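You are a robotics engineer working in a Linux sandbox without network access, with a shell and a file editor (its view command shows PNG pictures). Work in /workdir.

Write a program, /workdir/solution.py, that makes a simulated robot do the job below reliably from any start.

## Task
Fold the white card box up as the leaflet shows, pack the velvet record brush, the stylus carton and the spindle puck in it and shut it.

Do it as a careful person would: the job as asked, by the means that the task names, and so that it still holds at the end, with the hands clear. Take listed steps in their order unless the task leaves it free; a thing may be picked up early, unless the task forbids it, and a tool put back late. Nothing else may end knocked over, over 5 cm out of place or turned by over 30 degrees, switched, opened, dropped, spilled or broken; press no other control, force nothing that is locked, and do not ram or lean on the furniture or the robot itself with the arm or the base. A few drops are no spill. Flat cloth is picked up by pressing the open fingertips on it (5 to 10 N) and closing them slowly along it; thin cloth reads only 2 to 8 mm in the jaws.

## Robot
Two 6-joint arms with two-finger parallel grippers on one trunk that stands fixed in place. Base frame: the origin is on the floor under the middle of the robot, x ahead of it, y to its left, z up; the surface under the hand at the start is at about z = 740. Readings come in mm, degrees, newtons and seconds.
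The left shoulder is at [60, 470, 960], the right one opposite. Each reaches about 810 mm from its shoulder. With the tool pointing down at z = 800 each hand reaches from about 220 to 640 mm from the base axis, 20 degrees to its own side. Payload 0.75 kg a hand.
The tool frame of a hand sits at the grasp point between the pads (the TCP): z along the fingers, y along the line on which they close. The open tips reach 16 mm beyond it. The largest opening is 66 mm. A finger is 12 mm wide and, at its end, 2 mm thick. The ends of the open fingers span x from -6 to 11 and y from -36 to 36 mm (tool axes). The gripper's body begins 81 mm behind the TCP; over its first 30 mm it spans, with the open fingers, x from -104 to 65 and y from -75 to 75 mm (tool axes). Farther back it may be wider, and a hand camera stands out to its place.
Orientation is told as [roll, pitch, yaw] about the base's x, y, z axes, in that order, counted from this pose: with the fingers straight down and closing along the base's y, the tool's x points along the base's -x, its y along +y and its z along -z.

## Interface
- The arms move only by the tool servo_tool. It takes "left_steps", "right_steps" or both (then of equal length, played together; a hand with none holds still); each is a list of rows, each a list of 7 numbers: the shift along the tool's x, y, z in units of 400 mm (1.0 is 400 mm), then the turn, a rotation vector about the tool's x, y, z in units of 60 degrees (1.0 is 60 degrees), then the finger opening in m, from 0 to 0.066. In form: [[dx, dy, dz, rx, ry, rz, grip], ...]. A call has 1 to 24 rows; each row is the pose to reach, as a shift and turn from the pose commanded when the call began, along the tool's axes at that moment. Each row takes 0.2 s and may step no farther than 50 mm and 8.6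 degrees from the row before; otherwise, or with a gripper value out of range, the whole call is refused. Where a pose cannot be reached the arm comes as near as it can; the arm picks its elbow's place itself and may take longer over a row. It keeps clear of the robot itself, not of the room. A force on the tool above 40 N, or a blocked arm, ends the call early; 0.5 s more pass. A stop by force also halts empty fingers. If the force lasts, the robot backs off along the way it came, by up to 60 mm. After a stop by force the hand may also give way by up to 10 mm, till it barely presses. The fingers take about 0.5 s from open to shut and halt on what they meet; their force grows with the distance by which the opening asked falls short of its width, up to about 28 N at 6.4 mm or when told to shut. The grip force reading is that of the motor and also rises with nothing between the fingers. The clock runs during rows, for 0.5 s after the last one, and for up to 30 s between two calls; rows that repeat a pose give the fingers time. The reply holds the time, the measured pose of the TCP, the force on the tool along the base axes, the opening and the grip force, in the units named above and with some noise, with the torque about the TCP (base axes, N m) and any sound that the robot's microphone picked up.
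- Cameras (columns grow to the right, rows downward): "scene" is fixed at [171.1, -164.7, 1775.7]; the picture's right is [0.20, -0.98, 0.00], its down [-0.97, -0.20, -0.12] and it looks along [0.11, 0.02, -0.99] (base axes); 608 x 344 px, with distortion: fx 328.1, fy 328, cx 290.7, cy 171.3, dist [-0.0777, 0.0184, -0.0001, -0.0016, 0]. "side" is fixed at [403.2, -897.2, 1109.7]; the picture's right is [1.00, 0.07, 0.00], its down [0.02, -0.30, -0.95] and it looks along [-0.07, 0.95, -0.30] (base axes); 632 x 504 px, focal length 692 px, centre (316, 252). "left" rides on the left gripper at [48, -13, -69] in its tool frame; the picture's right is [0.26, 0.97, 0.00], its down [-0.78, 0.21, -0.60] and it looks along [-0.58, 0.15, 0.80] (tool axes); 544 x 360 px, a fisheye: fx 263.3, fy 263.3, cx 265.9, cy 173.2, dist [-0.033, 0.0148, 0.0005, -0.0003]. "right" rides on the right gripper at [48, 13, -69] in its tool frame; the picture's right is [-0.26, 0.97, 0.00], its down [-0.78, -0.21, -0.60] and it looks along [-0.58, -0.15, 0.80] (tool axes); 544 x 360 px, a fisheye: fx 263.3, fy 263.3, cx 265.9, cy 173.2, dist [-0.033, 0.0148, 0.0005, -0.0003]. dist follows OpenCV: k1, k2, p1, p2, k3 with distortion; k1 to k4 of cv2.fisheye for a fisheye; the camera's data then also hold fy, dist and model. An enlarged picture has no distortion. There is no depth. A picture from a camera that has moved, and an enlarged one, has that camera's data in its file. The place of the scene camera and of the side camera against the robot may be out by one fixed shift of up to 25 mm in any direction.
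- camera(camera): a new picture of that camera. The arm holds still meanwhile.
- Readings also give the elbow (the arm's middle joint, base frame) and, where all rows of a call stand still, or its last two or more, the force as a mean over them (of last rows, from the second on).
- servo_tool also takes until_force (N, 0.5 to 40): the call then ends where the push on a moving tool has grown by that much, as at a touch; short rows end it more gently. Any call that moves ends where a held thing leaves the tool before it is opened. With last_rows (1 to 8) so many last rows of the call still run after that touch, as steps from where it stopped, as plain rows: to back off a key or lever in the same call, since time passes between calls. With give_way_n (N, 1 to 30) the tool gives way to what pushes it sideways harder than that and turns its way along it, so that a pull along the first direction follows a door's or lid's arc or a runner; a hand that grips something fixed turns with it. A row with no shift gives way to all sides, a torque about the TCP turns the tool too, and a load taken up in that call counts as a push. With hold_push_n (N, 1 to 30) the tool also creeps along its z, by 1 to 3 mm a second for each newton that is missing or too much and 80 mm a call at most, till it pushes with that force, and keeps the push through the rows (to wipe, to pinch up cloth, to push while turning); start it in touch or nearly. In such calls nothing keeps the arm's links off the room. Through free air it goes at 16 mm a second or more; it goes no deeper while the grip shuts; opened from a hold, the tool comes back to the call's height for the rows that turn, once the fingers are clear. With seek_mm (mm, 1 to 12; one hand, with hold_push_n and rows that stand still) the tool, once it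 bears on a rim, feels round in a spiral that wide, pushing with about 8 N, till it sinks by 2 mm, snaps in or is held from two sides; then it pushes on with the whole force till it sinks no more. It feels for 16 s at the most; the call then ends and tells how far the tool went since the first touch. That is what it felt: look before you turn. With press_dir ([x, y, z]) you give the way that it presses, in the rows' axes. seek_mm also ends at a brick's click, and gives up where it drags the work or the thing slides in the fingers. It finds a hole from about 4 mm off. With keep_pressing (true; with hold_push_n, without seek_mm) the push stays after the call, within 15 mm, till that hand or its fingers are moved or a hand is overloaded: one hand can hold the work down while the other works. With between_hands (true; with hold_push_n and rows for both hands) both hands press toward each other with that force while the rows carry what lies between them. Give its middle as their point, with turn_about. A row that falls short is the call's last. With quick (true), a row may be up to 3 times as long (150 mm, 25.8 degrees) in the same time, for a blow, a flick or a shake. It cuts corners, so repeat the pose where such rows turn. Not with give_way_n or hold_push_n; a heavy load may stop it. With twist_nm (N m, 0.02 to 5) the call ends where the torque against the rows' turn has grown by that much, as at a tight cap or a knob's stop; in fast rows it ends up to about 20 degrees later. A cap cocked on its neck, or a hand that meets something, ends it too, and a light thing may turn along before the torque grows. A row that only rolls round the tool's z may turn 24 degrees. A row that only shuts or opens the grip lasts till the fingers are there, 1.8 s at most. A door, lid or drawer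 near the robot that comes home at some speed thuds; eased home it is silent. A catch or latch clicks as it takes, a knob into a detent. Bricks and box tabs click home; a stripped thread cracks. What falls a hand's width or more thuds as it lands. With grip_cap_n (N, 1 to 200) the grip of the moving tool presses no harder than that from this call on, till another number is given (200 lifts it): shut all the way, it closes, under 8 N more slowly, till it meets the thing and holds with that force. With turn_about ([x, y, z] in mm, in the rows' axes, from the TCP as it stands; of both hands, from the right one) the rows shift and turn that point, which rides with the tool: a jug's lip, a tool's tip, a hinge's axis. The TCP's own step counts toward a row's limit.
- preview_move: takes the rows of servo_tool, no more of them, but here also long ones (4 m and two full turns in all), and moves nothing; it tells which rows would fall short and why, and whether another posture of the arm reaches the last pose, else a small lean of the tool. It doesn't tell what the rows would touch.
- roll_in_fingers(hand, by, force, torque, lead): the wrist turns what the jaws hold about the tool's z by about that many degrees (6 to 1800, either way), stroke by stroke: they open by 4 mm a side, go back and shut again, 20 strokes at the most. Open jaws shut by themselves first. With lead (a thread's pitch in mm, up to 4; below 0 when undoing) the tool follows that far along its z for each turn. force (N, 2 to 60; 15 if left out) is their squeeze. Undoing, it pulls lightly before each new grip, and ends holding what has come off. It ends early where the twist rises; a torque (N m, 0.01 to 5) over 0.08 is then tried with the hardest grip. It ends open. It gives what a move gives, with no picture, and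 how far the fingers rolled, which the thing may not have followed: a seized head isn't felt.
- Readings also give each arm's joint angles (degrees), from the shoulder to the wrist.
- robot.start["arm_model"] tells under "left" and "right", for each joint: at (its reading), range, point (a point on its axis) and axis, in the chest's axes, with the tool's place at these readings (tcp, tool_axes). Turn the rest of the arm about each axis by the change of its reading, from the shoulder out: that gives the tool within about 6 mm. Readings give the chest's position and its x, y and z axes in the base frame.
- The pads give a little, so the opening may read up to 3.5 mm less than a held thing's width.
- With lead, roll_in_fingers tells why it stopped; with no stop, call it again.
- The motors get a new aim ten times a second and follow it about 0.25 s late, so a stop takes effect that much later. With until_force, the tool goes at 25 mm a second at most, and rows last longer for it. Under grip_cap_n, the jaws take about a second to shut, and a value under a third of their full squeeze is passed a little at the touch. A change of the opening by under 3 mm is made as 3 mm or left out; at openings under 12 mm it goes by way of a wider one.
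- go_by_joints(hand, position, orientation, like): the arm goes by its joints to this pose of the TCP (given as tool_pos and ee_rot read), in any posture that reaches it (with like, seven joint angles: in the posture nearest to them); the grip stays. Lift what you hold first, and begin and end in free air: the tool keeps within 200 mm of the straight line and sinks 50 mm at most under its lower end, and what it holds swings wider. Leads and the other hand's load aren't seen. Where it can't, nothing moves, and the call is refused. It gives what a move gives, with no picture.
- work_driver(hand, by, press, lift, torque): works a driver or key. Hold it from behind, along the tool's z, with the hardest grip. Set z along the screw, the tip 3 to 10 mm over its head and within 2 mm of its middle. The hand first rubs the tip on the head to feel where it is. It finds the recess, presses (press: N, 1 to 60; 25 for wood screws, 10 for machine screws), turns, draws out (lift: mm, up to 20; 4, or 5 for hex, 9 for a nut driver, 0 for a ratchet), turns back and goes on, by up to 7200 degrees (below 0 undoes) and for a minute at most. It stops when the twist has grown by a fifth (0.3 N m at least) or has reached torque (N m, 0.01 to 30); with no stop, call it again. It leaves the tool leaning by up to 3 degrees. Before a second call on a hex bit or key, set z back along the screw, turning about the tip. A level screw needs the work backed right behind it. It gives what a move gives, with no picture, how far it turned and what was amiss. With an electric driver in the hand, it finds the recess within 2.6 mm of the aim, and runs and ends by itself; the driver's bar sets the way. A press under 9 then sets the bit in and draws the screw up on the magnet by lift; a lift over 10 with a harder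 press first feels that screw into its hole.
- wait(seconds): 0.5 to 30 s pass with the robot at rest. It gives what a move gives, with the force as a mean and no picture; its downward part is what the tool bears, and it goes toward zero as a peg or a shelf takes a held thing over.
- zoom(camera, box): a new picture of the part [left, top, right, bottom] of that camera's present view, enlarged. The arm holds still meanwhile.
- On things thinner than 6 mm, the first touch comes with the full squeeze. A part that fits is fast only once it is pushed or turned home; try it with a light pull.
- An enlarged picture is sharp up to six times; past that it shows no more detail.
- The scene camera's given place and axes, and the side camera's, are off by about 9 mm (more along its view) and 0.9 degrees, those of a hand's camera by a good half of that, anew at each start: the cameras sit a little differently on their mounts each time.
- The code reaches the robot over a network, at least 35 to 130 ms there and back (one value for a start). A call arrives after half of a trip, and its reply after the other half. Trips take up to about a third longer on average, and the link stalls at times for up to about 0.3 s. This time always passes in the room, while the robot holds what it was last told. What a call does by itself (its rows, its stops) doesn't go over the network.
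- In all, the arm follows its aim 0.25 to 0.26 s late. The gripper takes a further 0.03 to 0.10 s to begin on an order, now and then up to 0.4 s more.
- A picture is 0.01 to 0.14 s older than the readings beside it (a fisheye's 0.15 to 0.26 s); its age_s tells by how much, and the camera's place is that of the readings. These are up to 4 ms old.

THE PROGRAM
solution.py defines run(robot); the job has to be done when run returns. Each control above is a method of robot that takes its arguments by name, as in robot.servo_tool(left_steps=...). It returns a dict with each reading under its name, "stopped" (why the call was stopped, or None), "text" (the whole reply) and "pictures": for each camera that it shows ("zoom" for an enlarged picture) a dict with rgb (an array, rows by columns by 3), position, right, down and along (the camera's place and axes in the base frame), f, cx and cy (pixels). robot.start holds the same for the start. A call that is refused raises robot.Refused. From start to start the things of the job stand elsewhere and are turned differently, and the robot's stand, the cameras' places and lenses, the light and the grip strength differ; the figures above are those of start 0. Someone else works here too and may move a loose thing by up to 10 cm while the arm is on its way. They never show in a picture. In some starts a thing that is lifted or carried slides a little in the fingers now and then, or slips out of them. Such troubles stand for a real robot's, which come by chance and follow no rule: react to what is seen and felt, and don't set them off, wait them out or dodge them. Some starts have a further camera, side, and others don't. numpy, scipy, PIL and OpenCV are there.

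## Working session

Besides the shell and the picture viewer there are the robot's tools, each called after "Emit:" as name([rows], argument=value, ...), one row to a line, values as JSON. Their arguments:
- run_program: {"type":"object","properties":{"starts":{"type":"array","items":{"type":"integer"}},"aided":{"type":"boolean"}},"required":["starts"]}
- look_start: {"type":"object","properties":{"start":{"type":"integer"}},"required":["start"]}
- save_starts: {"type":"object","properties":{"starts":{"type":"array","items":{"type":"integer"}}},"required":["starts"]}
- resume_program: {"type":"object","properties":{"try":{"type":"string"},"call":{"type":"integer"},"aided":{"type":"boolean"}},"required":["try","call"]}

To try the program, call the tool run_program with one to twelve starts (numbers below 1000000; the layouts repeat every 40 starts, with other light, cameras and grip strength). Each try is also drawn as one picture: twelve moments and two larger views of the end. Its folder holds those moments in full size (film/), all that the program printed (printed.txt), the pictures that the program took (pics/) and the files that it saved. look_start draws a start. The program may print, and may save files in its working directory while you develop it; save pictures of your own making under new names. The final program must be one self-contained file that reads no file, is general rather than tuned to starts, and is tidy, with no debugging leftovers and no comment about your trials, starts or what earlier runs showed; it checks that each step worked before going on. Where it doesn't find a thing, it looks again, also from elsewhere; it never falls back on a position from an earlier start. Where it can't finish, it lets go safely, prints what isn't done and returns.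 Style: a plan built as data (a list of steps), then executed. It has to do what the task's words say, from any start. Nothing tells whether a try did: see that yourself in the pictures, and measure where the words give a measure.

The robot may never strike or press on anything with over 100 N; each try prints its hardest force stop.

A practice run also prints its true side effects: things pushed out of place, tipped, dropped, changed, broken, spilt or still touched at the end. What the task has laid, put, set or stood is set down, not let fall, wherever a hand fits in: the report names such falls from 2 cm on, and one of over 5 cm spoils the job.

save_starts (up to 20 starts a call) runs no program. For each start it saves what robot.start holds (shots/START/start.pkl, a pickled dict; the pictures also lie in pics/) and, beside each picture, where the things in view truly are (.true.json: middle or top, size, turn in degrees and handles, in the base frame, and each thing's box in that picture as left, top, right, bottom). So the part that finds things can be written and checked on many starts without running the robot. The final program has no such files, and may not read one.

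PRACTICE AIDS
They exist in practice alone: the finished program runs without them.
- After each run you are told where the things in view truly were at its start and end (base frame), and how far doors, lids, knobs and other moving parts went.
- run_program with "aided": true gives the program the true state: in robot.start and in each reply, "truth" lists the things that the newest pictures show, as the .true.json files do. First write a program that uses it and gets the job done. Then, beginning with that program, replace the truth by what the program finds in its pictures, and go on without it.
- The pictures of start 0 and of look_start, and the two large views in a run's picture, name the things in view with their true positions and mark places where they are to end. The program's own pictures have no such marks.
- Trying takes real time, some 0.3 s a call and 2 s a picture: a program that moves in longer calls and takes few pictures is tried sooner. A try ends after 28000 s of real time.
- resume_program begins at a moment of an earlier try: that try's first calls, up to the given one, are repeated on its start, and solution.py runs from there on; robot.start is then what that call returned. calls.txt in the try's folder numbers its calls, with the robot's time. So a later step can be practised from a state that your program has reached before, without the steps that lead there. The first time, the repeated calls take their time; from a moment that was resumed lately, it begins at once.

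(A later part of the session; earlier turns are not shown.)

```bash
cd /workdir && cat src/f_*.py src/g_*.py
```

```text
# ---------------------------------------------------------------- looking and moving about

HOME = {"left": Aim(np.array([330.0, 430, 990]), DOWN, WIDE), "right": Aim(np.array([330.0, -430, 990]), DOWN, WIDE)}
CAMERA = {"left": Frame(np.array([48.0, -13, -69]), unit([-0.52, 0.13, 0.85])),
          "right": Frame(np.array([48.0, 13, -69]), unit([-0.52, -0.13, 0.85]))}
NEAR_BY, FAR_OFF, ANYWHERE = [(18, 6, 3)], [(120, 24, 8), (12, 5, 3)], [(260, 180, 12), (16, 6, 4)]


def other(hand):
    return HANDS[hand == "left"]


def fingertip(point, axes, span=0.0):
    """The fingers with their lowest corner at a point."""
    return Aim(point, axes, span, corner=float(np.clip(-axes[2, 0] * 30, -1, 1)))


def leaning(hand, point, lean):
    """A turn that leans a tool at this point back toward its shoulder."""
    return turn(np.cross(unit((point - SHOULDER[hand]) * [1, 1, 0]), Z) * lean)


def gaze(hand, target, axes, distance):
    """The aim from which the hand's camera has the target between its open fingers."""
    return Aim(target - axes @ (CAMERA[hand].origin + CAMERA[hand].axes * distance - TIP), axes, WIDE)


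def lookout(hand, box):
    """Where a hand that has nothing else to do watches the box from."""
    frame = on_table(*np.clip(box.place, (330, -30, 0), (410, 110, 0)))
    if hand == "right":
        return Aim(frame(0, -270, 150), Rz(90) @ DOWN, WIDE)
    return Aim(frame(0, 310, 245), Rz(-90) @ DOWN, WIDE)


def apart(place, another):
    """By how much two places differ, at about a hand's breadth from their middle."""
    return np.linalg.norm((np.asarray(place) - another) * [1, 1, 1.5])


class Job:
    """The robot with all that it has found out."""

    def __init__(self, robot):
        self.robot = robot
        self.arms = Arms(robot)
        self.tracker = Tracker()
        self.items = make_items()
        self.room = None
        self.calibrated = set()

    @property
    def box(self):
        return self.tracker.box

    def trust(self, tracker):
        self.tracker = tracker
        for hand in HANDS:
            self.arms[hand].offsets = tracker.offsets(hand)

    def shoot(self, camera):
        picture = self.robot.camera(camera=camera)["pictures"][camera]
        view = View(camera, picture, self.arms[camera].q if camera in HANDS else None)
        self.tracker.aim_view(view)
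        return view

    def match(self, views, ranges, searches, windows=(7, 4, 3, 3)):
        """Fit the box to the views, after ever wider searches for its place. Returns whether it fits.

        Each of the ranges names creases that have moved, with the least and the most that their angles may be.
        """
        moved = carried_by(*(name for group in ranges for name in group))
        for search in searches:
            trial = deepcopy(self.tracker)
            for name in CREASES:
                trial.loosen(name, 1.5 * (abs(self.box.angle[name]) > 4))
            for reach, swing, step in search:
                trial.hunt(views, reach, swing, step, [name for name in PANELS if name not in moved])
            for group in ranges:
                trial.scan(views, group)
            panel, fits = trial.fit(views, windows)
            if fits.sum() >= 45 and fits.mean() > 0.7 and all((fits[panel == name] - 0.45).sum() > -4 for name in moved):
                self.trust(trial)
                return True
        return False

    def look(self, *hands, ranges=()):
        """Find the box, and the angles of some creases within their ranges, with the hands' cameras."""
        views = [self.shoot(hand) for hand in hands]
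        if not self.match(views, ranges, [NEAR_BY, FAR_OFF]):
            raise Trouble("the box is not seen where it should be")
        return views

    def watch(self, *hands):
        for hand in hands:
            self.travel(hand, lookout(hand, self.box))

    def look_again(self, ranges=()):
        """Find the box from the lookouts, if need be after a search of the whole table."""
        self.watch(*HANDS)
        with suppress(Trouble):
            return self.look(*HANDS, ranges=ranges)
        self.go_home()
        self.match([self.shoot("scene")], ranges, [FAR_OFF, ANYWHERE])
        self.watch(*HANDS)
        return self.look(*HANDS, ranges=ranges)

    def obstacles(self, but=None):
        """Points on the box and on the things that lie about."""
        tops = [item.outline() + Z * (item.level + item.size[2])
                for item in self.items if item is not but and item.place is not None]
        return np.vstack([self.box.rims(), *tops])

    def leeway(self, hand, hull, wrist):
        """How far a hand stays within its reach, off the robot and off the leaflet; also for many poses at once."""
        out = wrist - SHOULDER[hand]
        reach = np.minimum(REACH - np.linalg.norm(out, axis=-1), 3 * (MOST_LEAN - arm_lean(out)))
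        plate = np.maximum(hull[..., 0] - PLATE_FRONT, hull[..., 2] - PLATE_TOP) - 25
        pillar = np.linalg.norm((hull - SHOULDER[hand])[..., :2], axis=-1) - 150
        return np.minimum(reach, np.min([plate, pillar, self.room.leaflet_gap(hull) - 8], axis=0).min(-1))

    def possible(self, hand, aim, spare=0.0):
        if self.leeway(hand, aim.hull, aim.wrist) < spare or aim.hull[2:, 2].min() < TABLE + 20:
            return False
        q = self.arms[hand].solve(aim)
        return q is not None and q[4] > 12

    def travel(self, hand, aim):
        """Go up, across and down to an aim in free air, no higher than what stands in the way asks for."""
        arm = self.arms[hand]
        if arm.adrift and arm.tool(TIP)[2] > TABLE + 75:
            self.arms.anchor(hand)
        start = arm.aim.seen_as(aim)
        if np.linalg.norm(start.point - aim.point) + np.linalg.norm(turn_of(start.axes.T @ aim.axes)) < 1:
            return
        obstacles = self.obstacles() if self.room else np.zeros((0, 3))

        def clear(q):
            tool = forward(hand, q + arm.offsets)
            pose = Aim(tool(TIP), tool.axes, aim.span)
            return (pose.hull[:, 2].min() > TABLE + 30 and pose.gap(obstacles) > 10
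                    and (not self.room or self.leeway(hand, pose.hull, pose.wrist) > -8))

        for height in TABLE + np.array([40, 80, 120, 160, 210, 260]):
            up, over = arm.lifted(arm.aim, height), arm.lifted(aim, height)
            across = arm.sweep(up, over)
            if all(clear(q) for q, _ in across):
                down = arm.line([aim], 25, 6, over) if np.linalg.norm(over.point - aim.point) > 1 else []
                return self.arms.fly(hand, arm.line([up], 25, 6) + across + down)
        raise Trouble(f"the {hand} hand finds no way to {aim.point.round()}")

    def go_home(self):
        for hand in HANDS:
            self.travel(hand, HOME[hand])

    def hover(self, hand, aim, height=95.0):
        """Go high over an aim, and open the fingers so that the camera sees past them."""
        self.travel(hand, self.arms[hand].lifted(Aim(aim.tool(TIP), aim.axes, WIDE), TABLE + height))

    def approach(self, hand, aim, *watchers, height=95.0):
        """Go over an aim, and make sure that the box has stayed where it was."""
        before, start = self.box.place, self.arms[hand].tool.origin
        self.hover(hand, aim, height)
        if np.linalg.norm(self.arms[hand].tool.origin - start) > 45:
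            self.look(hand, *watchers)
        if apart(before, self.box.place) > 15:
            raise Trouble("the box has been moved")

    def press(self, hand, aim, force, flat=True):
        """Come straight down on the aim and press there; flat: on card that lies on the table."""
        arms, arm = self.arms, self.arms[hand]
        self.travel(hand, aim.moved(6 * Z))
        arms.settle(hand)
        arms.move(hand, aim, aim.moved(0, push=-force * Z), step=3)
        if abs(arm.now(aim).point[2] - aim.point[2]) > 5:
            raise Trouble(f"the {hand} hand has not come down on what it should press")
        if flat:
            self.tracker.touch(hand, arm.q, aim.offset, aim.point[2])
            self.trust(self.tracker)
        arm.adopt()

    def let_go(self, *hands, shifts=(25 * Z,)):
        """Ease the push of the hands and take them away."""
        eased = {hand: self.arms[hand].aim.moved(0, push=np.zeros(3)) for hand in hands}
        self.arms.move_both({hand: [aim, *map(aim.moved, shifts)] for hand, aim in eased.items()}, 15)
        for hand in hands:
            self.arms[hand].bias[:] = 0

    def withdraw(self, hand):
        """Whatever a hand was at: open fingers let go and rise, shut ones are drawn back first."""
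        arm = self.arms[hand]
        arm.bias[:] = 0
        now = arm.now()
        if now.point[2] < TABLE + 140:
            if now.span < 3:
                aims = [arm.lifted(now.moved(-30 * now.axes[:, 2]), 0)]
            else:
                lower = now.seen_as(replace(now, finger=-np.clip(10 * now.axes[2, 1], -1, 1)))
                aims = [replace(lower, span=min(now.span + 12, WIDE))] * 3
            with suppress(Trouble):
                self.arms.move(hand, *aims, arm.lifted(aims[-1], TABLE + 100), step=12, grip_cap_n=200)

    def recover(self):
        for hand in sorted(HANDS, key=lambda hand: -self.arms[hand].aim.push[2]):
            self.withdraw(hand)


# ---------------------------------------------------------------- steps, and the first of them

class Step:
    """A step of the plan. It is tried until done() holds, with the box where the hands can take up its poses()."""

    title = ""
    station = None      # where the box lies best for it
    ranges = ()         # the creases that it moves, with the angles at which a try that breaks off may leave them

    def poses(self, box):
        """The poses, as (hand, aim), that the step takes up round a box."""
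        return []

    def done(self, job):
        raise NotImplementedError

    def do(self, job):
        raise NotImplementedError


class Survey(Step):
    title = "find the blank, the table's edges and the leaflet"

    def done(self, job):
        return job.room is not None

    def do(self, job):
        job.go_home()
        view = job.shoot("scene")
        job.tracker.expect("place", (380, 110, 0), (300, 300, 90))
        if not job.match([view], (), [ANYWHERE], (12, 7, 4, 3, 3)):
            raise Trouble("the blank is not seen")
        job.tracker.expect("scene", 0, [16] * 3 + [0.8] * 3)
        job.tracker.loosen("place", (22, 22, 1.5))
        job.tracker.aim_view(view)
        job.room = Room(view, job.box)


@dataclass
class Calibrate(Step):
    """Learn the errors of an arm's joints and of its camera from varied views of the flat blank."""
    hand: str

    @property
    def title(self):
        return f"calibrate the {self.hand} hand"

    def done(self, job):
        return self.hand in job.calibrated

    def options(self, job):
        hand, side, leans = self.hand, 1 if self.hand == "left" else -1, (-30, 0, 30)
        for y, yaw, rx, ry, far in product(30 + side * np.array([0, 130, 260]), range(-135, 136, 45), leans, leans, (250, 330, 430)):
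            aim = gaze(hand, job.box.frame(0, y, 0), turn([rx, ry, 0]) @ Rz(yaw) @ DOWN, far)
            steep = (aim.axes @ CAMERA[hand].axes)[2] < -0.6
            free = (aim.hull.min(0) > [PLATE_FRONT + 40, -np.inf, TABLE + 85]).all() and aim.point[1] * side > -150
            if steep and free and job.possible(hand, aim, 20):
                yield job.arms[hand].solve(aim) * [2, 2, 2, 1, 1, 0.4], far, aim

    def do(self, job):
        hand, options, tried, good = self.hand, list(self.options(job)), [], 0

        def worth(option):
            posture, far, aim = option
            if not tried:
                return -abs(far - 330) - 400 * (1 + aim.axes[2, 2]) - 0.3 * np.linalg.norm(aim.point - HOME[hand].point)
            return min(np.linalg.norm(posture - old) for old in tried) - 0.2 * far

        job.go_home()
        while good < 6 and len(tried) < min(10, len(options)):
            posture, _, aim = max(options, key=worth)
            tried.append(posture)
            job.travel(hand, aim)
            windows = (36, 24, 15, 9, 5, 3, 3) if good < 3 else (12, 7, 4, 3, 3)
            good += job.match([job.shoot(hand)], (), [[], [(120, 18, 8)]], windows)
        job.go_home()
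        if good < 3:
            raise Trouble(f"the {hand} hand's camera does not make out the blank")
        job.calibrated.add(hand)


# ---------------------------------------------------------------- carrying the things

def take_stock(job):
    """Chart the table and find what things the scene camera shows."""
    job.go_home()
    view = job.shoot("scene")
    if job.match([view], (), [[], FAR_OFF], (12, 7, 4, 3, 3)) and max(job.box.angle.values()) < 4:
        job.room = Room(view, job.box)
    for item in job.items:
        notice(job, item, view, (440, -170), 340)


def notice(job, item, view, middle, reach):
    """Take the place of an item from a view, if that shows it."""
    place = item.find(view, job.room, middle, reach)
    if place is None:
        return False
    item.level = CARD * (abs(job.box.frame.local(on_table(*place).origin)[:2]) < 80).all()
    if item.level:
        finer = item.find(view, job.room, place, 60, item.level)
        place = place if finer is None else finer
    if item.place is not None:
        place[2] = item.place[2] + wrap(place[2] - item.place[2], 180)
    item.place = place
    return True


def spot(job, item):
    """Find an item anywhere: with the scene camera, or else with the right hand's from several places."""
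    item.place = None
    take_stock(job)
    for x, y in [(420, -200), (330, -300), (520, -260), (330, -80), (520, -40), job.box.place[:2]]:
        views = (gaze("right", np.array([x, y, TABLE]), Rz(yaw) @ DOWN, 330) for yaw in (45, 0, 90, -45, 135))
        aim = next((aim for aim in views if job.possible("right", aim, 10)), None)
        if item.place is None and aim:
            job.travel("right", aim)
            notice(job, item, job.shoot("right"), (x, y), 200)
    if item.place is None:
        raise Trouble(f"the {item.name} is not seen")


@dataclass
class Grip:
    """How the right hand holds an item: turned against its length, rolled across the fingers, pitched along them."""
    item: Item
    turned: float
    roll: float
    pitch: float

    @property
    def width(self):
        return self.item.size[self.turned % 180 == 0] / cosd(self.roll)

    def aim(self, place, level, play=0.0, **rest):
        span = min(self.width + play, WIDE)
        point = np.array([*place[:2], TABLE + level + (3.5 if self.roll else 5) + span * abs(sind(self.roll)) / 2])
        return replace(fingertip(point, Rz(place[2] + self.turned) @ Rx(self.roll) @ Ry(self.pitch) @ DOWN, span), **rest)

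    def fits(self, job, place, level, play, obstacles):
        aim = self.aim(place, level, play)
        return job.possible("right", aim) and aim.gap(obstacles[obstacles[:, 2] > aim.point[2] - 1]) > 3

    def way(self, target, level, obstacles):
        """Aims that carry the item to above a target, no higher than what stands in the way asks for."""
        item = self.item
        places = np.linspace(item.place, target, int(apart(item.place, target) / 15) + 2)
        near = np.linalg.norm(places[:, None, :2] - obstacles[:, :2], axis=2) < np.hypot(*item.size[:2]) / 2 + 22
        heights = np.where(near, obstacles[:, 2] - TABLE, max(item.level, level)).max(1) + 10
        heights = np.maximum.accumulate([max(heights[i:] - 22 * np.arange(len(heights) - i)) for i in range(len(heights))])
        return [self.aim(place, height, grip=0) for place, height in zip(places, heights)]


def choose_grip(job, item, targets, level, upright):
    """The most upright grip that takes the item from its place to one of the targets, with that target."""
    obstacles, symmetry = job.obstacles(item), 45 if item.round else 180
    turns = range(0, 360, 45 if item.round else 180 if upright or item.size[0] > 54 else 90)
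    rolls = (0,) if upright or item.round else (0, 8, -8, 15, -15)
    grips = [Grip(item, *way) for way in product(turns, rolls, range(-40, 41, 8))]
    for grip in sorted(grips, key=lambda g: 3 * abs(g.roll) + abs(g.pitch) + g.width / 2):
        if not grip.fits(job, item.place, item.level, 20, obstacles):
            continue
        for x, y, yaw in targets:
            turning = sorted(wrap(yaw - item.place[2] + np.arange(0, 360, symmetry)), key=abs)
            for target in (np.array([x, y, item.place[2] + by]) for by in turning if abs(by) < 140):
                if grip.fits(job, target, level, 10, obstacles):
                    way = grip.way(target, level, obstacles)
                    if all(job.possible("right", aim, -4) for aim in way):
                        if abs(np.diff([job.arms["right"].solve(aim) for aim in way], axis=0)).max() < 30:
                            return grip, target
    raise Trouble(f"no grip takes the {item.name} to where it should go")


def pick_up(job, item, targets, level, upright):
    """Close the right hand on an item that is to go to one of the targets. Returns the grip and the target."""
    arms, arm = job.arms, job.arms["right"]
    if item.place is None:
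        spot(job, item)
    for _ in range(4):
        grip, target = choose_grip(job, item, targets, level, upright)
        before = item.place
        job.hover("right", grip.aim(item.place, item.level), 80)
        view = job.shoot("right")
        if not (notice(job, item, view, before, 70) or notice(job, item, view, before, 170)):
            spot(job, item)
        elif apart(before, item.place) < 12:
            break
    else:
        raise Trouble(f"the {item.name} does not stay where it was seen")
    aim = grip.aim(item.place, item.level, 20)
    job.travel("right", aim.moved(22 * Z))
    arms.settle("right")
    arms.move("right", aim, step=7)
    if arm.now(aim).point[2] > aim.point[2] + 5:
        raise Trouble(f"a finger has come down on the {item.name}")
    arms.move("right", grip.aim(item.place, item.level, grip=0), rest=8, grip_cap_n=item.squeeze)
    if not -6 < arm.opening - grip.width < 4:
        raise Trouble(f"the fingers have missed the {item.name}")
    return grip, target


def set_down(job, grip, target, level):
    """Lower the held item on to its target, let it go and see where it has come to lie."""
    item, arms = grip.item, job.arms
    arms.move("right", grip.aim(target, level + 8, grip=0), step=15, carrying=True)
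    arms.move("right", grip.aim(target, level - 1, grip=0), step=4)
    free = grip.aim(target, level, 10)
    arms.move("right", free, rest=2, grip_cap_n=200)
    item.place, item.level = target, level
    arms.move("right", arms["right"].lifted(free, TABLE + 80), step=15)
    job.hover("right", free, 90)
    if not notice(job, item, job.shoot("right"), target, 110):
        spot(job, item)


def move_item(job, item, targets, level=0.0):
    """Carry an item to the first of the targets that will do; those at a level above the table are in the box."""
    box = job.box
    grip, target = pick_up(job, item, targets, level, upright=level > 0)
    way = grip.way(target, level, job.obstacles(item))
    job.arms.move("right", *way, step=16, carrying=True)
    if level and not (job.match([job.shoot("left")], (), [NEAR_BY, FAR_OFF]) and apart(box.place, job.box.place) < 7):
        job.arms.move("right", *way[::-1], step=16, carrying=True)
        set_down(job, grip, item.place, item.level)
        raise Trouble("the box has been moved")
    set_down(job, grip, target, level)
```

```bash
cd /workdir && cat src/h_*.py src/k_*.py dev/dbg.py dev/go.py
```

```text
# ---------------------------------------------------------------- sliding the box to where the hands reach it

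SIDE_STATION, MAIN_STATION = (408, 70, 3), (400, 2, 2)
STATIONS = np.array(list(product(range(340, 441, 4), range(-34, 111, 4), range(-9, 22, 3))), float)
WORK_AREA = [(140, -139), (88, -197), (45, -275)]       # half widths and front ends, of the blank and the hand before it


def placed(places, points):
    """Where points given round a box at the origin lie for each of many places of the box."""
    c, s, (x, y, z) = cosd(places[:, 2:]), sind(places[:, 2:]), np.atleast_2d(points).T
    return np.dstack([places[:, :1] + c * x - s * y, places[:, 1:2] + s * x + c * y, z + 0 * c])


def work_gap(places, points):
    """How far points keep out of the area that the work needs, for the worst of some places of the box."""
    local = np.array([on_table(*place).local(points) for place in places])
    return np.min([np.maximum(abs(local[..., 0]) - half, front - local[..., 1]) for half, front in WORK_AREA], axis=(0, 1))


def margins(job, steps, places):
    """How much room some steps have to spare with the box at each of the places."""
    box, room = job.box.moved((0, 0, 0)), job.room
    gaps = [room.leaflet_gap(placed(places, box.corners())).min(1) - 8,
            room.edge_gap(placed(places, box.frame(PANELS["floor"].corners))).min(1)]
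    for hand, aim in (pose for step in steps for pose in step.poses(box)):
        gaps.append(job.leeway(hand, placed(places, aim.hull), placed(places, aim.wrist)[:, 0]))
    return np.min(gaps, axis=0)


def best_station(job, step):
    """The place for the box at which the step has most room, if it can be with the next ones too, and that room."""
    spare = margins(job, [step], STATIONS)
    good = np.flatnonzero(spare >= min(spare.max() - 2, 7))
    ahead = margins(job, [later for later in PLAN[PLAN.index(step):] if later.station == step.station], STATIONS[good])
    off = np.linalg.norm((STATIONS[good] - step.station) * [1, 1, 2], axis=1)
    best = good[(np.minimum(spare[good], 12) + np.clip(ahead, -5, 10) - 0.1 * off).argmax()]
    return STATIONS[best], spare[best]


def in_the_way(job, item, places):
    return not item.level and work_gap(places, item.outline()).min() < 12


def park(job, item, places):
    """Set an item down within easy reach, clear of the box at all these places."""
    spots = np.array(list(product(range(270, 600, 15), range(-480, -120, 15), (0, 45, 90, 135))), float)
    spots = spots[np.linalg.norm(spots[:, :2] - SHOULDER["right"][:2], axis=1) < 570]
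    foot, berth = (placed(spots, item.outline((0, 0, 0), room)) for room in ((0, 0), (8, 24)))
    gaps = [work_gap(places, foot).min(1) - 22, job.room.edge_gap(foot).min(1) - 12,
            job.room.leaflet_gap(berth).min(1) - 30]
    for another in job.items:
        if another is not item and another.place is not None:
            edges = another.outline(room=(4, 12))[::2, :2]
            gaps.append(np.linalg.norm(berth[:, ::2, None, :2] - edges, axis=3).min((1, 2)) - 8)
            gaps.append(np.linalg.norm(spots[:, :2] - another.place[:2], axis=1) - 70)
    spare = np.min(gaps, axis=0)
    cost = np.linalg.norm(spots[:, :2] - item.place[:2], axis=1) - 8 * np.minimum(spare, 15)
    move_item(job, item, [spots[i] for i in np.argsort(cost) if spare[i] > 0][:40])


def slide_contacts(job, hand, target):
    """Aims at which the shut fingers can press on flat card and stay on it while the box goes to the target."""
    box, obstacles, found = job.box, job.obstacles(), []
    ends = [Box(place).frame for place in (box.place, target)]
    for name, y, wide in (("lid", 235, 55), ("lid", 175, 55), ("back wall", 108, 55), ("floor", 45, 45), ("floor", 0, 45),
                          ("floor", -45, 45), ("front wall", -108, 60), ("inner wall", -168, 60)):
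        if box.panel(name).axes[2, 2] < cosd(5) or box.panel(name).origin[2] > TABLE + 5:
            continue
        for x in (0, -wide, wide):
            points = [end(x, y, CARD) for end in ends]
            for lean in (0, 10, -10, 20, -20, 30):
                aims = [fingertip(point, leaning(hand, points[0], lean) @ DOWN) for point in points]
                if (all(job.possible(hand, aim, 3) and job.room.edge_gap(aim.point) > 12 for aim in aims)
                        and aims[0].gap(obstacles[obstacles[:, 2] > TABLE + 8]) > 6):
                    found.append((abs(lean) + abs(x) / 10, aims))
                    break
    return found


def slide(job, target):
    """Press on the card with both hands and slide it to the target; with one alone it cannot be turned."""
    arms, start = job.arms, job.box.place
    contacts = {hand: slide_contacts(job, hand, target) for hand in HANDS}
    choices = []
    for (cost, left), (more, right) in product(*contacts.values()):
        spread = left[0].point[1] - right[0].point[1]
        if spread > 100 and min(min(a.gap(b.hull), b.gap(a.hull)) for a, b in zip(left, right)) > 25:
            choices.append((cost + more - 0.15 * min(spread, 300), {"left": left[0], "right": right[0]}))
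    if not choices:
        target = np.r_[start[:2] + unit(target[:2] - start[:2]) * min(np.linalg.norm(target[:2] - start[:2]), 80), start[2]]
        choices = [(cost, {hand: aims[0]}) for hand in HANDS for cost, aims in slide_contacts(job, hand, target)]
    if not choices:
        raise Trouble("no hand can slide the box")
    aims = min(choices, key=lambda choice: choice[0])[1]
    for hand in HANDS:
        if hand in aims:
            job.hover(hand, aims[hand], 110)
        else:
            job.travel(hand, HOME[hand])
    job.look(*aims)
    if apart(start, job.box.place) > 15:
        raise Trouble("the box has been moved")
    for hand, aim in aims.items():
        job.press(hand, aim, 14)
    frames = [on_table(*place) for place in np.linspace(job.box.place, target, int(apart(start, target) / 7) + 2)]
    paths = {}
    for hand in aims:
        held = arms[hand].aim
        points = np.array([frame(frames[0].local(held.point)) for frame in frames])
        paths[hand] = [replace(held, point=point, push=held.push + 6 * unit(way))
                       for point, way in zip(points, np.gradient(points, axis=0))]
    arms.move_both(paths, 20, rest=2)
    short = {hand: (path[-1].point - arms[hand].now(path[-1]).point) * [1, 1, 0] for hand, path in paths.items()}
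    if max(map(np.linalg.norm, short.values())) > 2.5:
        arms.move_both({hand: [path[-1].moved(np.clip(short[hand], -15, 15))] for hand, path in paths.items()}, 4, rest=2)
    job.tracker.expect("place", target, (8, 8, 3))
    job.let_go(*aims)
    for hand in aims:
        job.hover(hand, arms[hand].aim, 130)
    job.look(*aims)


def bring(job, step):
    """Slide the box, if need be, to where the step can be done, and clear away what lies in the way."""
    for _ in range(6):
        here = job.box.place
        spare = margins(job, [step], here[None])[0] if apart(here, step.station) < 90 else -np.inf
        target, best = (here, spare) if spare >= 0 else best_station(job, step)
        stays = spare >= min(0, best - 4)
        places = [here] if stays else np.linspace(here, target, 6)
        blocking = [item for item in job.items if item.place is not None and in_the_way(job, item, places)]
        if blocking:
            job.travel("left", HOME["left"])
            park(job, blocking[0], [*places, MAIN_STATION])
        elif stays:
            return
        else:
            slide(job, target)
    raise Trouble("the box does not get to where the hands reach it")


class MakeRoom(Step):
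    """Set aside what lies where the blank is to be folded, or where the hand could not take it upright later."""

    title = "make room for folding"

    def places(self, job):
        stations = [best_station(job, next(step for step in PLAN if step.station == station))[0]
                    for station in (SIDE_STATION, MAIN_STATION)]
        return [*np.linspace(job.box.place, stations[0], 6), *stations]

    def awkward(self, job):
        places = self.places(job)
        for item in job.items:
            reach = np.linalg.norm(item.place[:2] - SHOULDER["right"][:2])
            if in_the_way(job, item, places) or reach > 585 or item.place[0] < 262:
                yield item

    def done(self, job):
        return all(item.place is not None for item in job.items) and not any(self.awkward(job))

    def do(self, job):
        take_stock(job)
        for item in job.items:
            if item.place is None:
                spot(job, item)
        for item in sorted(self.awkward(job), key=lambda item: item.place[1]):
            park(job, item, self.places(job))


# ---------------------------------------------------------------- the plan

PLAN = [
    Survey(),
    Calibrate("left"),
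    Calibrate("right"),
    MakeRoom(),
    Pinch("right side", rest=86, bend=138, squeeze=158, along=45, station=SIDE_STATION),
    Pinch("left side", rest=86, bend=138, squeeze=158, flip=-1, along=-58, station=SIDE_STATION),
    Ear("right front ear", rest=82, bend=158),
    Ear("left front ear", rest=82, bend=158),
    Ear("right back ear", rest=91, bend=167),
    Ear("left back ear", rest=91, bend=167),
    Curl("inner wall", rest=6, bend=60, flip=-1, along=-5),
    FrontWall(),
    Pinch("right wing", rest=86, bend=165, squeeze=165),
    Pinch("left wing", rest=86, bend=165, squeeze=165, flip=-1),
    Pinch("flap", rest=50, bend=103),
    BackWall(),
    Pack(0),
    Pack(1),
    Pack(2),
    Shut(),
]
TRIES = 4


def carry_out(job, step):
    """Try a step until it is seen to be done. After a try that fails, let go and find the box again."""
    for attempt in range(TRIES):
        try:
            if attempt:
                job.recover()
                if len(job.calibrated) == len(HANDS):
                    job.look_again(step.ranges)
            if not step.done(job):
                if step.station:
                    bring(job, step)
                step.do(job)
            if step.done(job):
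                return True
        except (Trouble, job.robot.Refused) as trouble:
            print(f"While trying to {step.title}: {trouble}")
    return False


def run(robot):
    job = Job(robot)
    job.recover()
    for number, step in enumerate(PLAN):
        if not carry_out(job, step):
            print("Not done: " + "; ".join(later.title for later in PLAN[number:]) + ".")
            break
    else:
        print("The box is folded, packed and shut.")
    with suppress(Trouble, robot.Refused):
        job.recover()
        job.go_home()

# ======== DEV ========
import builtins, pickle, json, time, io, sys, base64, zlib
np.set_printoptions(precision=1,suppress=True,linewidth=200)
def print(*a,**k):
    with open('log.txt','a') as f: builtins.print(*a,**k,file=f)
SHORT={'right side':'RS','left side':'LS','right front ear':'RFE','left front ear':'LFE','right back ear':'RBE','left back ear':'LBE','front wall':'FW','wall top':'WT','inner wall':'IW','back wall':'BW','lid':'LID','right lid wing':'RW','left lid wing':'LW','lid flap':'FL'}
LONG={'RW':'right wing','LW':'left wing','FL':'flap',**{v:k for k,v in SHORT.items() if v not in('RW','LW','FL')}}
ABBR={v:k for k,v in LONG.items()}
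TRUTH={}; SHOWN={}; G=dict(job=None,t=0,rec=[],keep=True)
def tru(r):
    for t in r.get('truth',[]):
        n=t['name'].replace('white card box ','')
        if n in SHORT: TRUTH[SHORT[n]]=t['now']
        elif n=='white card box': TRUTH['box']=tuple(int(v) for v in (*t['centre'],t['yaw'],t['tilt']))
        elif 'centre' in t: TRUTH[n.split()[-1]]=tuple(int(v) for v in (*t['centre'],t['yaw'],t['tilt']))
def news():
    new={k:v for k,v in TRUTH.items() if (max(abs(np.subtract(v,SHOWN.get(k,0)))[:3])>1 if isinstance(v,tuple) else abs(v-SHOWN.get(k,0))>.9)}
    SHOWN.update(new); return ' '.join(f'{k}={v}'.replace(' ','') for k,v in new.items())
def caller():
    f=sys._getframe(2); o=[]
    while f and f.f_code.co_name not in('run','carry_out'):
        if f.f_code.co_name not in('play','move','move_both','fly','stay','g','w','<listcomp>','dev_play'): o.append(f'{f.f_code.co_name}:{f.f_lineno}')
        f=f.f_back
    return '<'.join(o[:2])
class Counted:
    def __init__(s,robot,n=0): s.r=robot; s.n=n; s.start=robot.start; s.Refused=robot.Refused
    def __getattr__(s,k):
        if k in('r','n'): raise AttributeError(k)
        f=getattr(s.r,k)
        def g(**kw):
            out=f(**kw); s.n+=1; tru(out); G['t']=out.get('time_s',G['t'])
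            for key in out:
                if key=='heard' or 'out of reach' in key or (key=='stopped' and out[key]): print('!!',key,str(out[key])[:200])
            return out
        return g
_play=Arms.play
def dev_play(s,paths,*a,**k):
    try: _play(s,paths,*a,**k)
    finally:
        F=G['job'].box.frame
        for h in paths:
            m=s[h]; n=m.now(m.aim); print(f"  {s.robot.n} {caller()} {h[0]}",F.local(n.point),'e',F.axes.T@(n.point-m.aim.point),'F',(F.axes.T@m.force).round().astype(int),f'o{m.opening}/{m.squeeze}',news())
Arms.play=dev_play
_match=Job.match
def dev_match(s,views,ranges,searches,*a):
    if G['keep']: G['rec'].append(dict(n=s.robot.n,state=s.tracker.state.copy(),doubt=s.tracker.doubt.copy(),views=[(v.camera,v.lens,v.q) for v in views],args=(ranges,searches,*a),truth=dict(TRUTH)))
    ok=_match(s,views,ranges,searches,*a); b=s.box; T=s.tracker
    o=f"* {s.robot.n} {caller()} {'+'.join(v.camera[0] for v in views)} {'ok' if ok else 'FAIL'} {G['fit']} at {b.place}"
    if 'box' in TRUTH: o+=f" d{b.place-np.array(TRUTH['box'])[[0,1,3]]}"
    for n in CREASES:
        t=TRUTH.get(ABBR[n],b.angle[n])
        if any(n in g for g in ranges) or abs(t-b.angle[n])>2: o+=f" {ABBR[n]}={b.angle[n]:.0f}({t-b.angle[n]:+.0f}~{T.spread(n)[0]:.1f})"
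    print(o); return ok
Job.match=dev_match
_fit=Tracker.fit
def dev_fit(s,*a):
    p,ok=_fit(s,*a); G['fit']=f'{ok.sum()}/{len(ok)}'; return p,ok
Tracker.fit=dev_fit
class Pk(pickle.Pickler):
    def persistent_id(s,o):
        if isinstance(o,Counted): return 'robot'
        n=getattr(o,'__name__',None)
        if isinstance(n,str) and globals().get(n) is o: return n
def checkpoint(job,name):
    b=io.BytesIO(); room=job.room
    if room: room.chart.rgb=room.chart.points=room.chart.pale=room.chart.seen=None; room.gap=room.gap.round()
    Pk(b).dump((job,dict(TRUTH))); open(f'cp_{name}.pkl','wb').write(pickle.dumps(dict(n=job.robot.n,z=zlib.compress(b.getvalue()))))
def start(robot):
    tru(robot.start)
    if STATE is None: job=Job(Counted(robot))
    else:
        st=pickle.loads(base64.b64decode(STATE)); r=Counted(robot,st['n'])
        class Un(pickle.Unpickler):
            def persistent_load(s,k): return r if k=='robot' else globals()[k]
        job,t=Un(io.BytesIO(zlib.decompress(st['z']))).load(); TRUTH.update(t); tru(robot.start); news()
    G['job']=job; return job
_notice=notice
def notice(job,item,view,*a):
    ok=_notice(job,item,view,*a); t=TRUTH.get(item.name.split()[-1]); p=item.place
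    print(f"+ {job.robot.n} {caller()} {view.camera[0]} {item.name.split()[-1]}",(p,item.level,t and np.r_[p[:2]-t[:2],wrap(p[2]-t[3],180)]) if ok else 'not seen'); return ok
_best=best_station
_slide=slide
def slide(job,target): print('> slide',job.box.place,'->',target); _slide(job,target)
_cg=choose_grip
def choose_grip(*a):
    t=time.time(); g,tg=_cg(*a); print('> grip',g.item.name,g.turned,g.roll,g.pitch,g.item.place,'->',tg,f'{time.time()-t:.1f}s'); return g,tg
def dump(): pickle.dump(G['rec'],open('rec.pkl','wb'))
import traceback
def run(robot):
    job=start(robot); first=G.get('first',0)
    try:
        if STATE is None: job.recover()
        elif STALE:
            job.arms.take(robot.start); job.robot.n=STALE
            for m in job.arms.arm.values(): m.aim=m.now(); m.halted(); m.rebase()
            job.recover(); job.look_again(PLAN[job.next].ranges)
        for i,step in enumerate(PLAN):
            if i<getattr(job,'next',0): continue
            if i>LAST: break
            print(f'#### {i} {step.title} call {job.robot.n} t={G["t"]}')
            ok=carry_out(job,step)
            if not ok: print('#### FAILED',i); break
            job.next=i+1; checkpoint(job,str(i))
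        else:
            job.recover(); job.go_home(); job.arms.wait(5); job.shoot('scene'); print('#### ALL DONE',news(),TRUTH)
    except Exception: print(traceback.format_exc()[-1500:])
    finally: dump()
```

```bash
cd /workdir && cat src/i_*.py
```

```text
# ---------------------------------------------------------------- folding with one hand

SET_SHARE = 0.63                    # how much of a further bend a crease keeps
PRESS = 20.0


def rim_in_hand(length, angle, inset, roll):
    """Where a panel's rim lies from the inner finger's end: across the jaws and up along them."""
    rim = np.array([length * cosd(angle) + inset, length * sind(angle) - CARD / 2])
    return rim @ [cosd(roll), sind(roll)], rim @ [-sind(roll), cosd(roll)]


def span_at(length, angle, inset, roll):
    """The span at which the outer finger holds a panel at this angle."""
    if angle - roll > 90:
        return (CARD / 2 * (1 + cosd(angle)) + inset * sind(angle)) / sind(angle - roll)
    across, up = rim_in_hand(length, angle, inset, roll)
    return across + CARD / 2 * sind(angle - roll) - 0.07 * max(up, 0)


@dataclass
class Pinch(Step):
    """Fold a panel up stroke by stroke, far beyond the angle at which it is to rest.

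    The inner finger holds the card down beside the crease. The outer one sticks to the panel's rim
    and takes it along while the hand rolls over the inner finger's end.
    """
    name: str
    rest: float                     # the least angle at which it is to rest
    bend: float                     # how far a stroke bends it at the most
    squeeze: float = None           # how far a last squeeze bends it, where the strokes are not enough
    flip: int = 1
    along: float = 0.0
    station: tuple = MAIN_STATION
    hand = "left"
    inset = 40.0

    @property
    def title(self):
        return f"fold the {self.name}"

    @property
    def length(self):
        return PANELS[self.name].length

    @property
    def ranges(self):
        return [{self.name: (0, 104)}] + [{ear: (-44, 8)} for ear in carried_by(self.name)[1:]]

    def angle(self, box):
        return max(box.angle[self.name], 0)

    def aim(self, crease, inset, z, roll, span, **rest):
        axes = crease.axes @ Ry(-roll) @ Rz(-90 * self.flip) @ DOWN
        return Aim(crease(-inset, self.along, z), axes, span, -self.flip, **rest)

    def poses(self, box):
        crease = box.crease(self.name)
        stages = [(4, 1.5, -2.7, WIDE), (4, 60, 0, WIDE), (4, 1.5, 30, WIDE)] + [(44, 1.5, 45, 16)] * (self.bend > 90)
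        return [(self.hand, self.aim(crease, *stage)) for stage in stages]

    def done(self, job):
        return self.angle(job.box) >= self.rest

    def do(self, job):
        hand, more = self.hand, 0.0
        for _ in range(9):
            bring(job, self)
            job.watch(other(hand))
            job.approach(hand, self.aim(job.box.crease(self.name), min(self.inset, 20), 0, 0, WIDE), other(hand))
            squeezing, last = self.squeeze and self.angle(job.box) > 68, False
            try:
                if squeezing:
                    last = self.press_over(job, min(self.squeeze + more, self.squeeze + 6))
                else:
                    last = self.stroke(job, self.bend + more) and not self.squeeze
            except Trouble as trouble:
                print(f"A stroke on the {self.name} broke off: {trouble}")
            self.come_off(job)
            job.look(*HANDS, ranges=self.ranges[:None if squeezing else 1])
            if self.done(job):
                return
            more += last * min((self.rest + 2 - self.angle(job.box)) / SET_SHARE, 8)

    def set_on(self, job, deepest, roll):
        """Set the open hand astride the panel and press. Returns the crease as the hand has found it, and the inset."""
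        angle, crease = self.angle(job.box), Box(job.box.place).crease(self.name)
        inset = min(WIDE - self.length * cosd(angle) - CARD / 2 * sind(angle) - 4.3, deepest)
        job.press(self.hand, self.aim(crease, inset, CARD / 2, roll, WIDE), PRESS)
        u, along, z = crease.local(job.arms[self.hand].aim.point)
        return crease.child((0, along - self.along, z), np.eye(3)), -u

    def come_off(self, job):
        """Open the fingers and bring them upright before they rise: rolled, even open ones hold the card's corner."""
        arm = job.arms[self.hand]
        level = self.aim(Box(job.box.place).crease(self.name), 0, 0, 0, WIDE)
        held = replace(arm.aim.seen_as(level), grip=None)
        opening = [replace(held, span=span) for span in np.arange(held.span + 6, WIDE + 7, 6).clip(0, WIDE)]
        eased, upright = replace(opening[-1], push=np.zeros(3)), replace(level, point=held.point + 7 * Z)
        job.arms.move(self.hand, *opening, eased, eased.toward(upright, 0.15).moved(3 * Z), upright, grip_cap_n=200)
        arm.bias[:] = 0
        job.hover(self.hand, upright)

    def stroke(self, job, goal):
        """Returns whether the stroke was to reach the goal."""
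        arms, hand, length, start = job.arms, self.hand, self.length, self.angle(job.box)
        first, last, cap, short = (-2.7, 30, 10, 8) if start < 8 else (0, 45, 7, 5)
        crease, inset = self.set_on(job, self.inset, first)
        push, up = crease.axes @ [-2, 0, -PRESS], rim_in_hand(length, start, inset, first)[1]
        path = []
        for roll in np.linspace(first, last, int((last - first) / 2.9) + 1):
            angle = roll + np.degrees(np.arcsin(min((up + inset * sind(roll) + CARD / 2 * cosd(roll)) / length, 0.9999)))
            span = span_at(length, angle, inset, roll)
            path.append(self.aim(crease, inset, 1.2 * sind(roll), roll, span, grip=span - short,
                                 push=push - 0.7 * cap * sind(roll) * Z))
            if angle > goal:
                break
        arms.move(hand, path[0], rest=3, grip_cap_n=cap)
        arms.move(hand, *path[1:], rest=0)
        if inset > 19 and goal > max(angle, 125) and span > span_at(length, goal - 6, inset, roll):
            spans = np.linspace(span, span_at(length, goal, inset, roll), int(span / 5) + 2)[1:]
            arms.move(hand, *(self.aim(crease, inset, 1.2 * sind(roll), roll, s, grip=s - 4, push=push) for s in spans),
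                      rest=13, grip_cap_n=16)
            angle = goal
        return angle >= goal

    def press_over(self, job, goal):
        """Lean the outer finger on the upright panel and squeeze it down."""
        arms, hand = job.arms, self.hand
        crease, inset = self.set_on(job, 44, 0)

        def rolled(span, inward=2, **rest):
            return self.aim(crease, inset, 1.2 * sind(45), 45, span, push=crease.axes @ [-inward, 0, -PRESS], **rest)

        half_way, end = (span_at(self.length, angle, inset, 45) for angle in (136, goal))
        arms.move(hand, rolled(WIDE), swing=4)
        arms.move(hand, *map(rolled, np.linspace(WIDE, half_way, 8)[1:]), rest=2)
        spans = end + 2 + (half_way - end - 2) * 0.75 ** np.arange(1, 12)
        arms.move(hand, *(rolled(span, 3, grip=end) for span in spans), grip_cap_n=20)
        arms.wait(9)
        return True


@dataclass
class Curl(Pinch):
    """Bend the front wall's far end up a little, so that a finger gets under it."""
    hand = "right"
    inset = 3.5
    ranges = [{"wall top": (0, 15), "inner wall": (0, 18)}]

    def angle(self, box):
        return max(box.angle["wall top"] + box.angle["inner wall"], 0)


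# ---------------------------------------------------------------- folding with both hands

def hold_down(job, hand, where, force=16.0, flat=True):
    """Keep the box still with a fingertip at the aim that where(box) gives."""
    job.approach(hand, where(job.box), other(hand), height=120)
    job.press(hand, where(job.box), force, flat)


@dataclass
class Ear(Step):
    """Turn an ear in while the other hand holds the card down: first swept round, then squeezed against its side."""
    name: str
    rest: float                     # the least angle at which it is to rest
    bend: float
    station = MAIN_STATION

    def __post_init__(self):
        self.title, self.ranges = f"turn the {self.name} in", [{self.name: (-44, 104)}]
        self.sx, self.sy = np.sign(PANELS[self.name].crease)
        self.hand = "left" if self.sy > 0 else "right"

    def holder(self, box):
        y, heading = (-115, 80) if self.sy > 0 else (45, -80)
        return fingertip(box.frame(0, y, CARD), box.frame.axes @ Rz(heading) @ Ry(-22) @ DOWN)

    def aim(self, box, angle, finger, radius=38.0, span=WIDE, squeezing=False):
        """The inner (1) or the outer finger (-1) on the ear's outside; squeezing, the outer one backs the side wall."""
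        x, y = 87 - radius * sind(angle) + 1.5 * cosd(angle), 78.2 + radius * cosd(angle) + 1.5 * sind(angle)
        axes = box.frame.axes @ Rx(-20 * self.sy) @ Rz(90 * self.sy) @ DOWN
        return Aim(box.frame(self.sx * x, self.sy * y, 11), axes, span - x * squeezing, finger * self.sx * self.sy, 1)

    def poses(self, box):
        aims = [self.aim(box, -53, -1, 50), self.aim(box, 95, -1), self.aim(box, 20, 1, 42), self.aim(box, 125, 1),
                self.aim(box, self.bend, 1, span=88.5, squeezing=True)]
        return [(self.hand, aim) for aim in aims] + [(other(self.hand), self.holder(box))]

    def done(self, job):
        return job.box.angle[self.name] >= self.rest

    def do(self, job):
        hand, bend = self.hand, self.bend
        job.watch(hand)
        hold_down(job, other(hand), self.holder)
        job.approach(hand, self.aim(job.box, 0, -1))
        for _ in range(5):
            squeezed = job.box.angle[self.name] > 35
            if squeezed:
                self.squeeze(job, bend)
            else:
                self.sweep(job)
            job.hover(hand, job.arms[hand].aim)
            job.look(hand, ranges=self.ranges)
            if self.done(job):
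                break
            bend = min(bend + squeezed * (self.rest + 3 - job.box.angle[self.name]) / SET_SHARE, 170)
        job.let_go(other(hand))

    def sweep(self, job):
        box, start = job.box, min(job.box.angle[self.name], 0)
        job.travel(self.hand, self.aim(box, start - 22, -1, 50))
        job.arms.move(self.hand, *(self.aim(box, angle, -1) for angle in np.linspace(start, 95, 7)), step=8)
        job.arms.move(self.hand, *(self.aim(box, angle, -1) for angle in (70, 45, 22)), step=12)

    def squeeze(self, job, bend):
        arms, hand, box, start = job.arms, self.hand, job.box, job.box.angle[self.name]

        def between(angle, side):
            return self.aim(box, angle, 1, span=side, squeezing=True)

        job.travel(hand, self.aim(box, start - 27, 1, 42))
        arms.settle(hand)
        arms.move(hand, *(self.aim(box, angle, 1) for angle in np.linspace(start, 125, 5)), step=8)
        arms.move(hand, *(between(125, side) for side in np.linspace(114, 90, 4)))
        arms.move(hand, *(between(angle, 88.5) for angle in np.linspace(125, bend, 6)[1:]), step=4, rest=10, grip_cap_n=14)
        arms.move(hand, *(between(angle, 90) for angle in (145, 130, 115, 100)),
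                  self.aim(box, 85, 1), self.aim(box, 66, 1), step=10, grip_cap_n=200)


class FrontWall(Step):
    """Raise the front wall, roll its far end over the ears and squeeze it home until the tabs click."""

    title = "roll the front wall over the ears"
    station = MAIN_STATION
    ranges = [{"front wall": (0, 93), "wall top": (0, 90)}, {"inner wall": (0, 105), "wall top": (0, 90)}]
    HOME = {"front wall": 89.5, "wall top": 80, "inner wall": 99.5, "right front ear": 89.5, "left front ear": 89.5}
    RISE = [(30, 32, 28), (50, 40, 18), (70, 45, 8), (84, 48, 0)]       # wall, curl of its end, lean of the finger
    ROLL = [(-52, 84, 56, 50), (-46, 74, 56, 65), (-42, 64, 56, 80), (-41, 54, 56, 95),
            (-42, 44, 52, 110), (-46, 33, 42, 125), (-51, 24, 34, 140)]  # inner finger's y and z, span, curl

    @staticmethod
    def holder(box):
        return fingertip(box.frame(0, 40, CARD), box.frame.axes @ Rx(-32) @ DOWN)

    @staticmethod
    def shovel(box, wall, curl, lean):
        """The shut fingers behind the wall's curled end, 10 mm past its rim."""
        end, face = box.folded({"front wall": wall, "wall top": 0.3 * curl, "inner wall": 0.7 * curl}).panel("inner wall"), 115 - lean
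        if wall + curl < face:
            point = end(52, 0, -CARD / 2) + box.frame.axes @ [0, 10 * cosd(face) - 1.3, -10 * sind(face)]
        else:
            point = end(42, 0, -CARD / 2) - 1.3 * box.frame.axes[:, 1]
        return Aim(np.maximum(point, [-np.inf, -np.inf, TABLE + 3]), box.frame.axes @ Rx(lean) @ DOWN, finger=1)

    @staticmethod
    def astride(box, y, z, span, lean=0, finger=1, **rest):
        return Aim(box.frame(0, y, z), box.frame.axes @ Rx(lean) @ DOWN, span, finger, **rest)

    def poses(self, box):
        aims = [self.shovel(box, 0, 10, 40).moved(-25 * Y), self.astride(box, -41, 54, 56), self.astride(box, -62, 14, 21, -6)]
        return [("right", aim) for aim in aims] + [("left", self.holder(box))]

    def done(self, job):
        angle = job.box.angle
        return angle["front wall"] > 83 and angle["wall top"] + angle["inner wall"] > 168

    def do(self, job):
        job.watch("right")
        hold_down(job, "left", self.holder)
        job.look("right")
        if job.box.angle["wall top"] + job.box.angle["inner wall"] < 40:
            self.lift(job)
            self.roll_over(job, self.ROLL)
        else:
            self.push_up(job)
            self.roll_over(job, self.ROLL[-2:])
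        job.let_go("left")
        if job.arms.heard.count("click") < 2:
            raise Trouble("the tabs have not clicked home")
        for name, angle in self.HOME.items():
            job.tracker.expect(name, angle, 1.0)
        job.watch(*HANDS)
        job.look(*HANDS)

    def lift(self, job):
        arms, box = job.arms, job.box
        curl = box.angle["wall top"] + box.angle["inner wall"]
        under = self.shovel(box, box.angle["front wall"], curl, 40)
        job.travel("right", under.moved(box.frame.axes @ [0, -12, 3]))
        arms.settle("right")
        rise = [(3, curl + 12, 40), (15, curl + 17, 35), *self.RISE]
        arms.move("right", under, *(self.shovel(box, *stage) for stage in rise), step=6)
        y, z = box.frame.local(arms["right"].aim.point)[1:]
        arms.move("right", *(self.astride(box, y, z, span) for span in np.linspace(0, 56, 10)[1:]))

    def push_up(self, job):
        """Raise a wall whose end is bent well over: the outer finger behind it, the inner one above that end."""
        box, start = job.box, job.box.angle["front wall"]

        def behind(wall, lean=40, span=WIDE):
            y, z = box.frame.local(box.folded({"front wall": wall}).panel("front wall")(42, 0, -3.5))[1:]
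            return self.astride(box, y, z, span, lean, -1)

        first = behind(min(start, 80)).moved(box.frame.axes @ [0, -10, 0])
        job.travel("right", first.moved(-50 * first.axes[:, 2]))
        job.arms.move("right", first, *map(behind, np.linspace(min(start, 80), 89, 5)), step=7)
        job.arms.move("right", *(behind(89, *stage) for stage in ((35, 56), (28, 51), (15, 46), (4, 45))), step=4, swing=3)

    def roll_over(self, job, stages):
        arms, box = job.arms, job.box
        arms.move("right", *(self.astride(box, y, z, span, push=box.frame.axes @ [0, 3 * cosd(curl) * (curl < 120), -3 * sind(curl)])
                             for y, z, span, curl in stages), step=4)
        arms.move("right", self.astride(box, -56, 17, 28, -2), self.astride(box, -62, 14, 21, -6), step=4)
        arms.heard = ""
        arms.move("right", self.astride(box, -83.3, 15, 17, -6, -1, grip=0), rest=3, grip_cap_n=200)
        for lean in (6, -6) * 3:
            if arms.heard.count("click") < 2:
                arms.move("right", self.astride(box, -83.3, 15, arms["right"].opening, lean, -1, grip=0), swing=3, rest=2)
        arms.move("right", self.astride(box, -90, 15, 30, 0, -1), rest=3)
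        arms.move("right", arms["right"].aim.moved(80 * Z))
```

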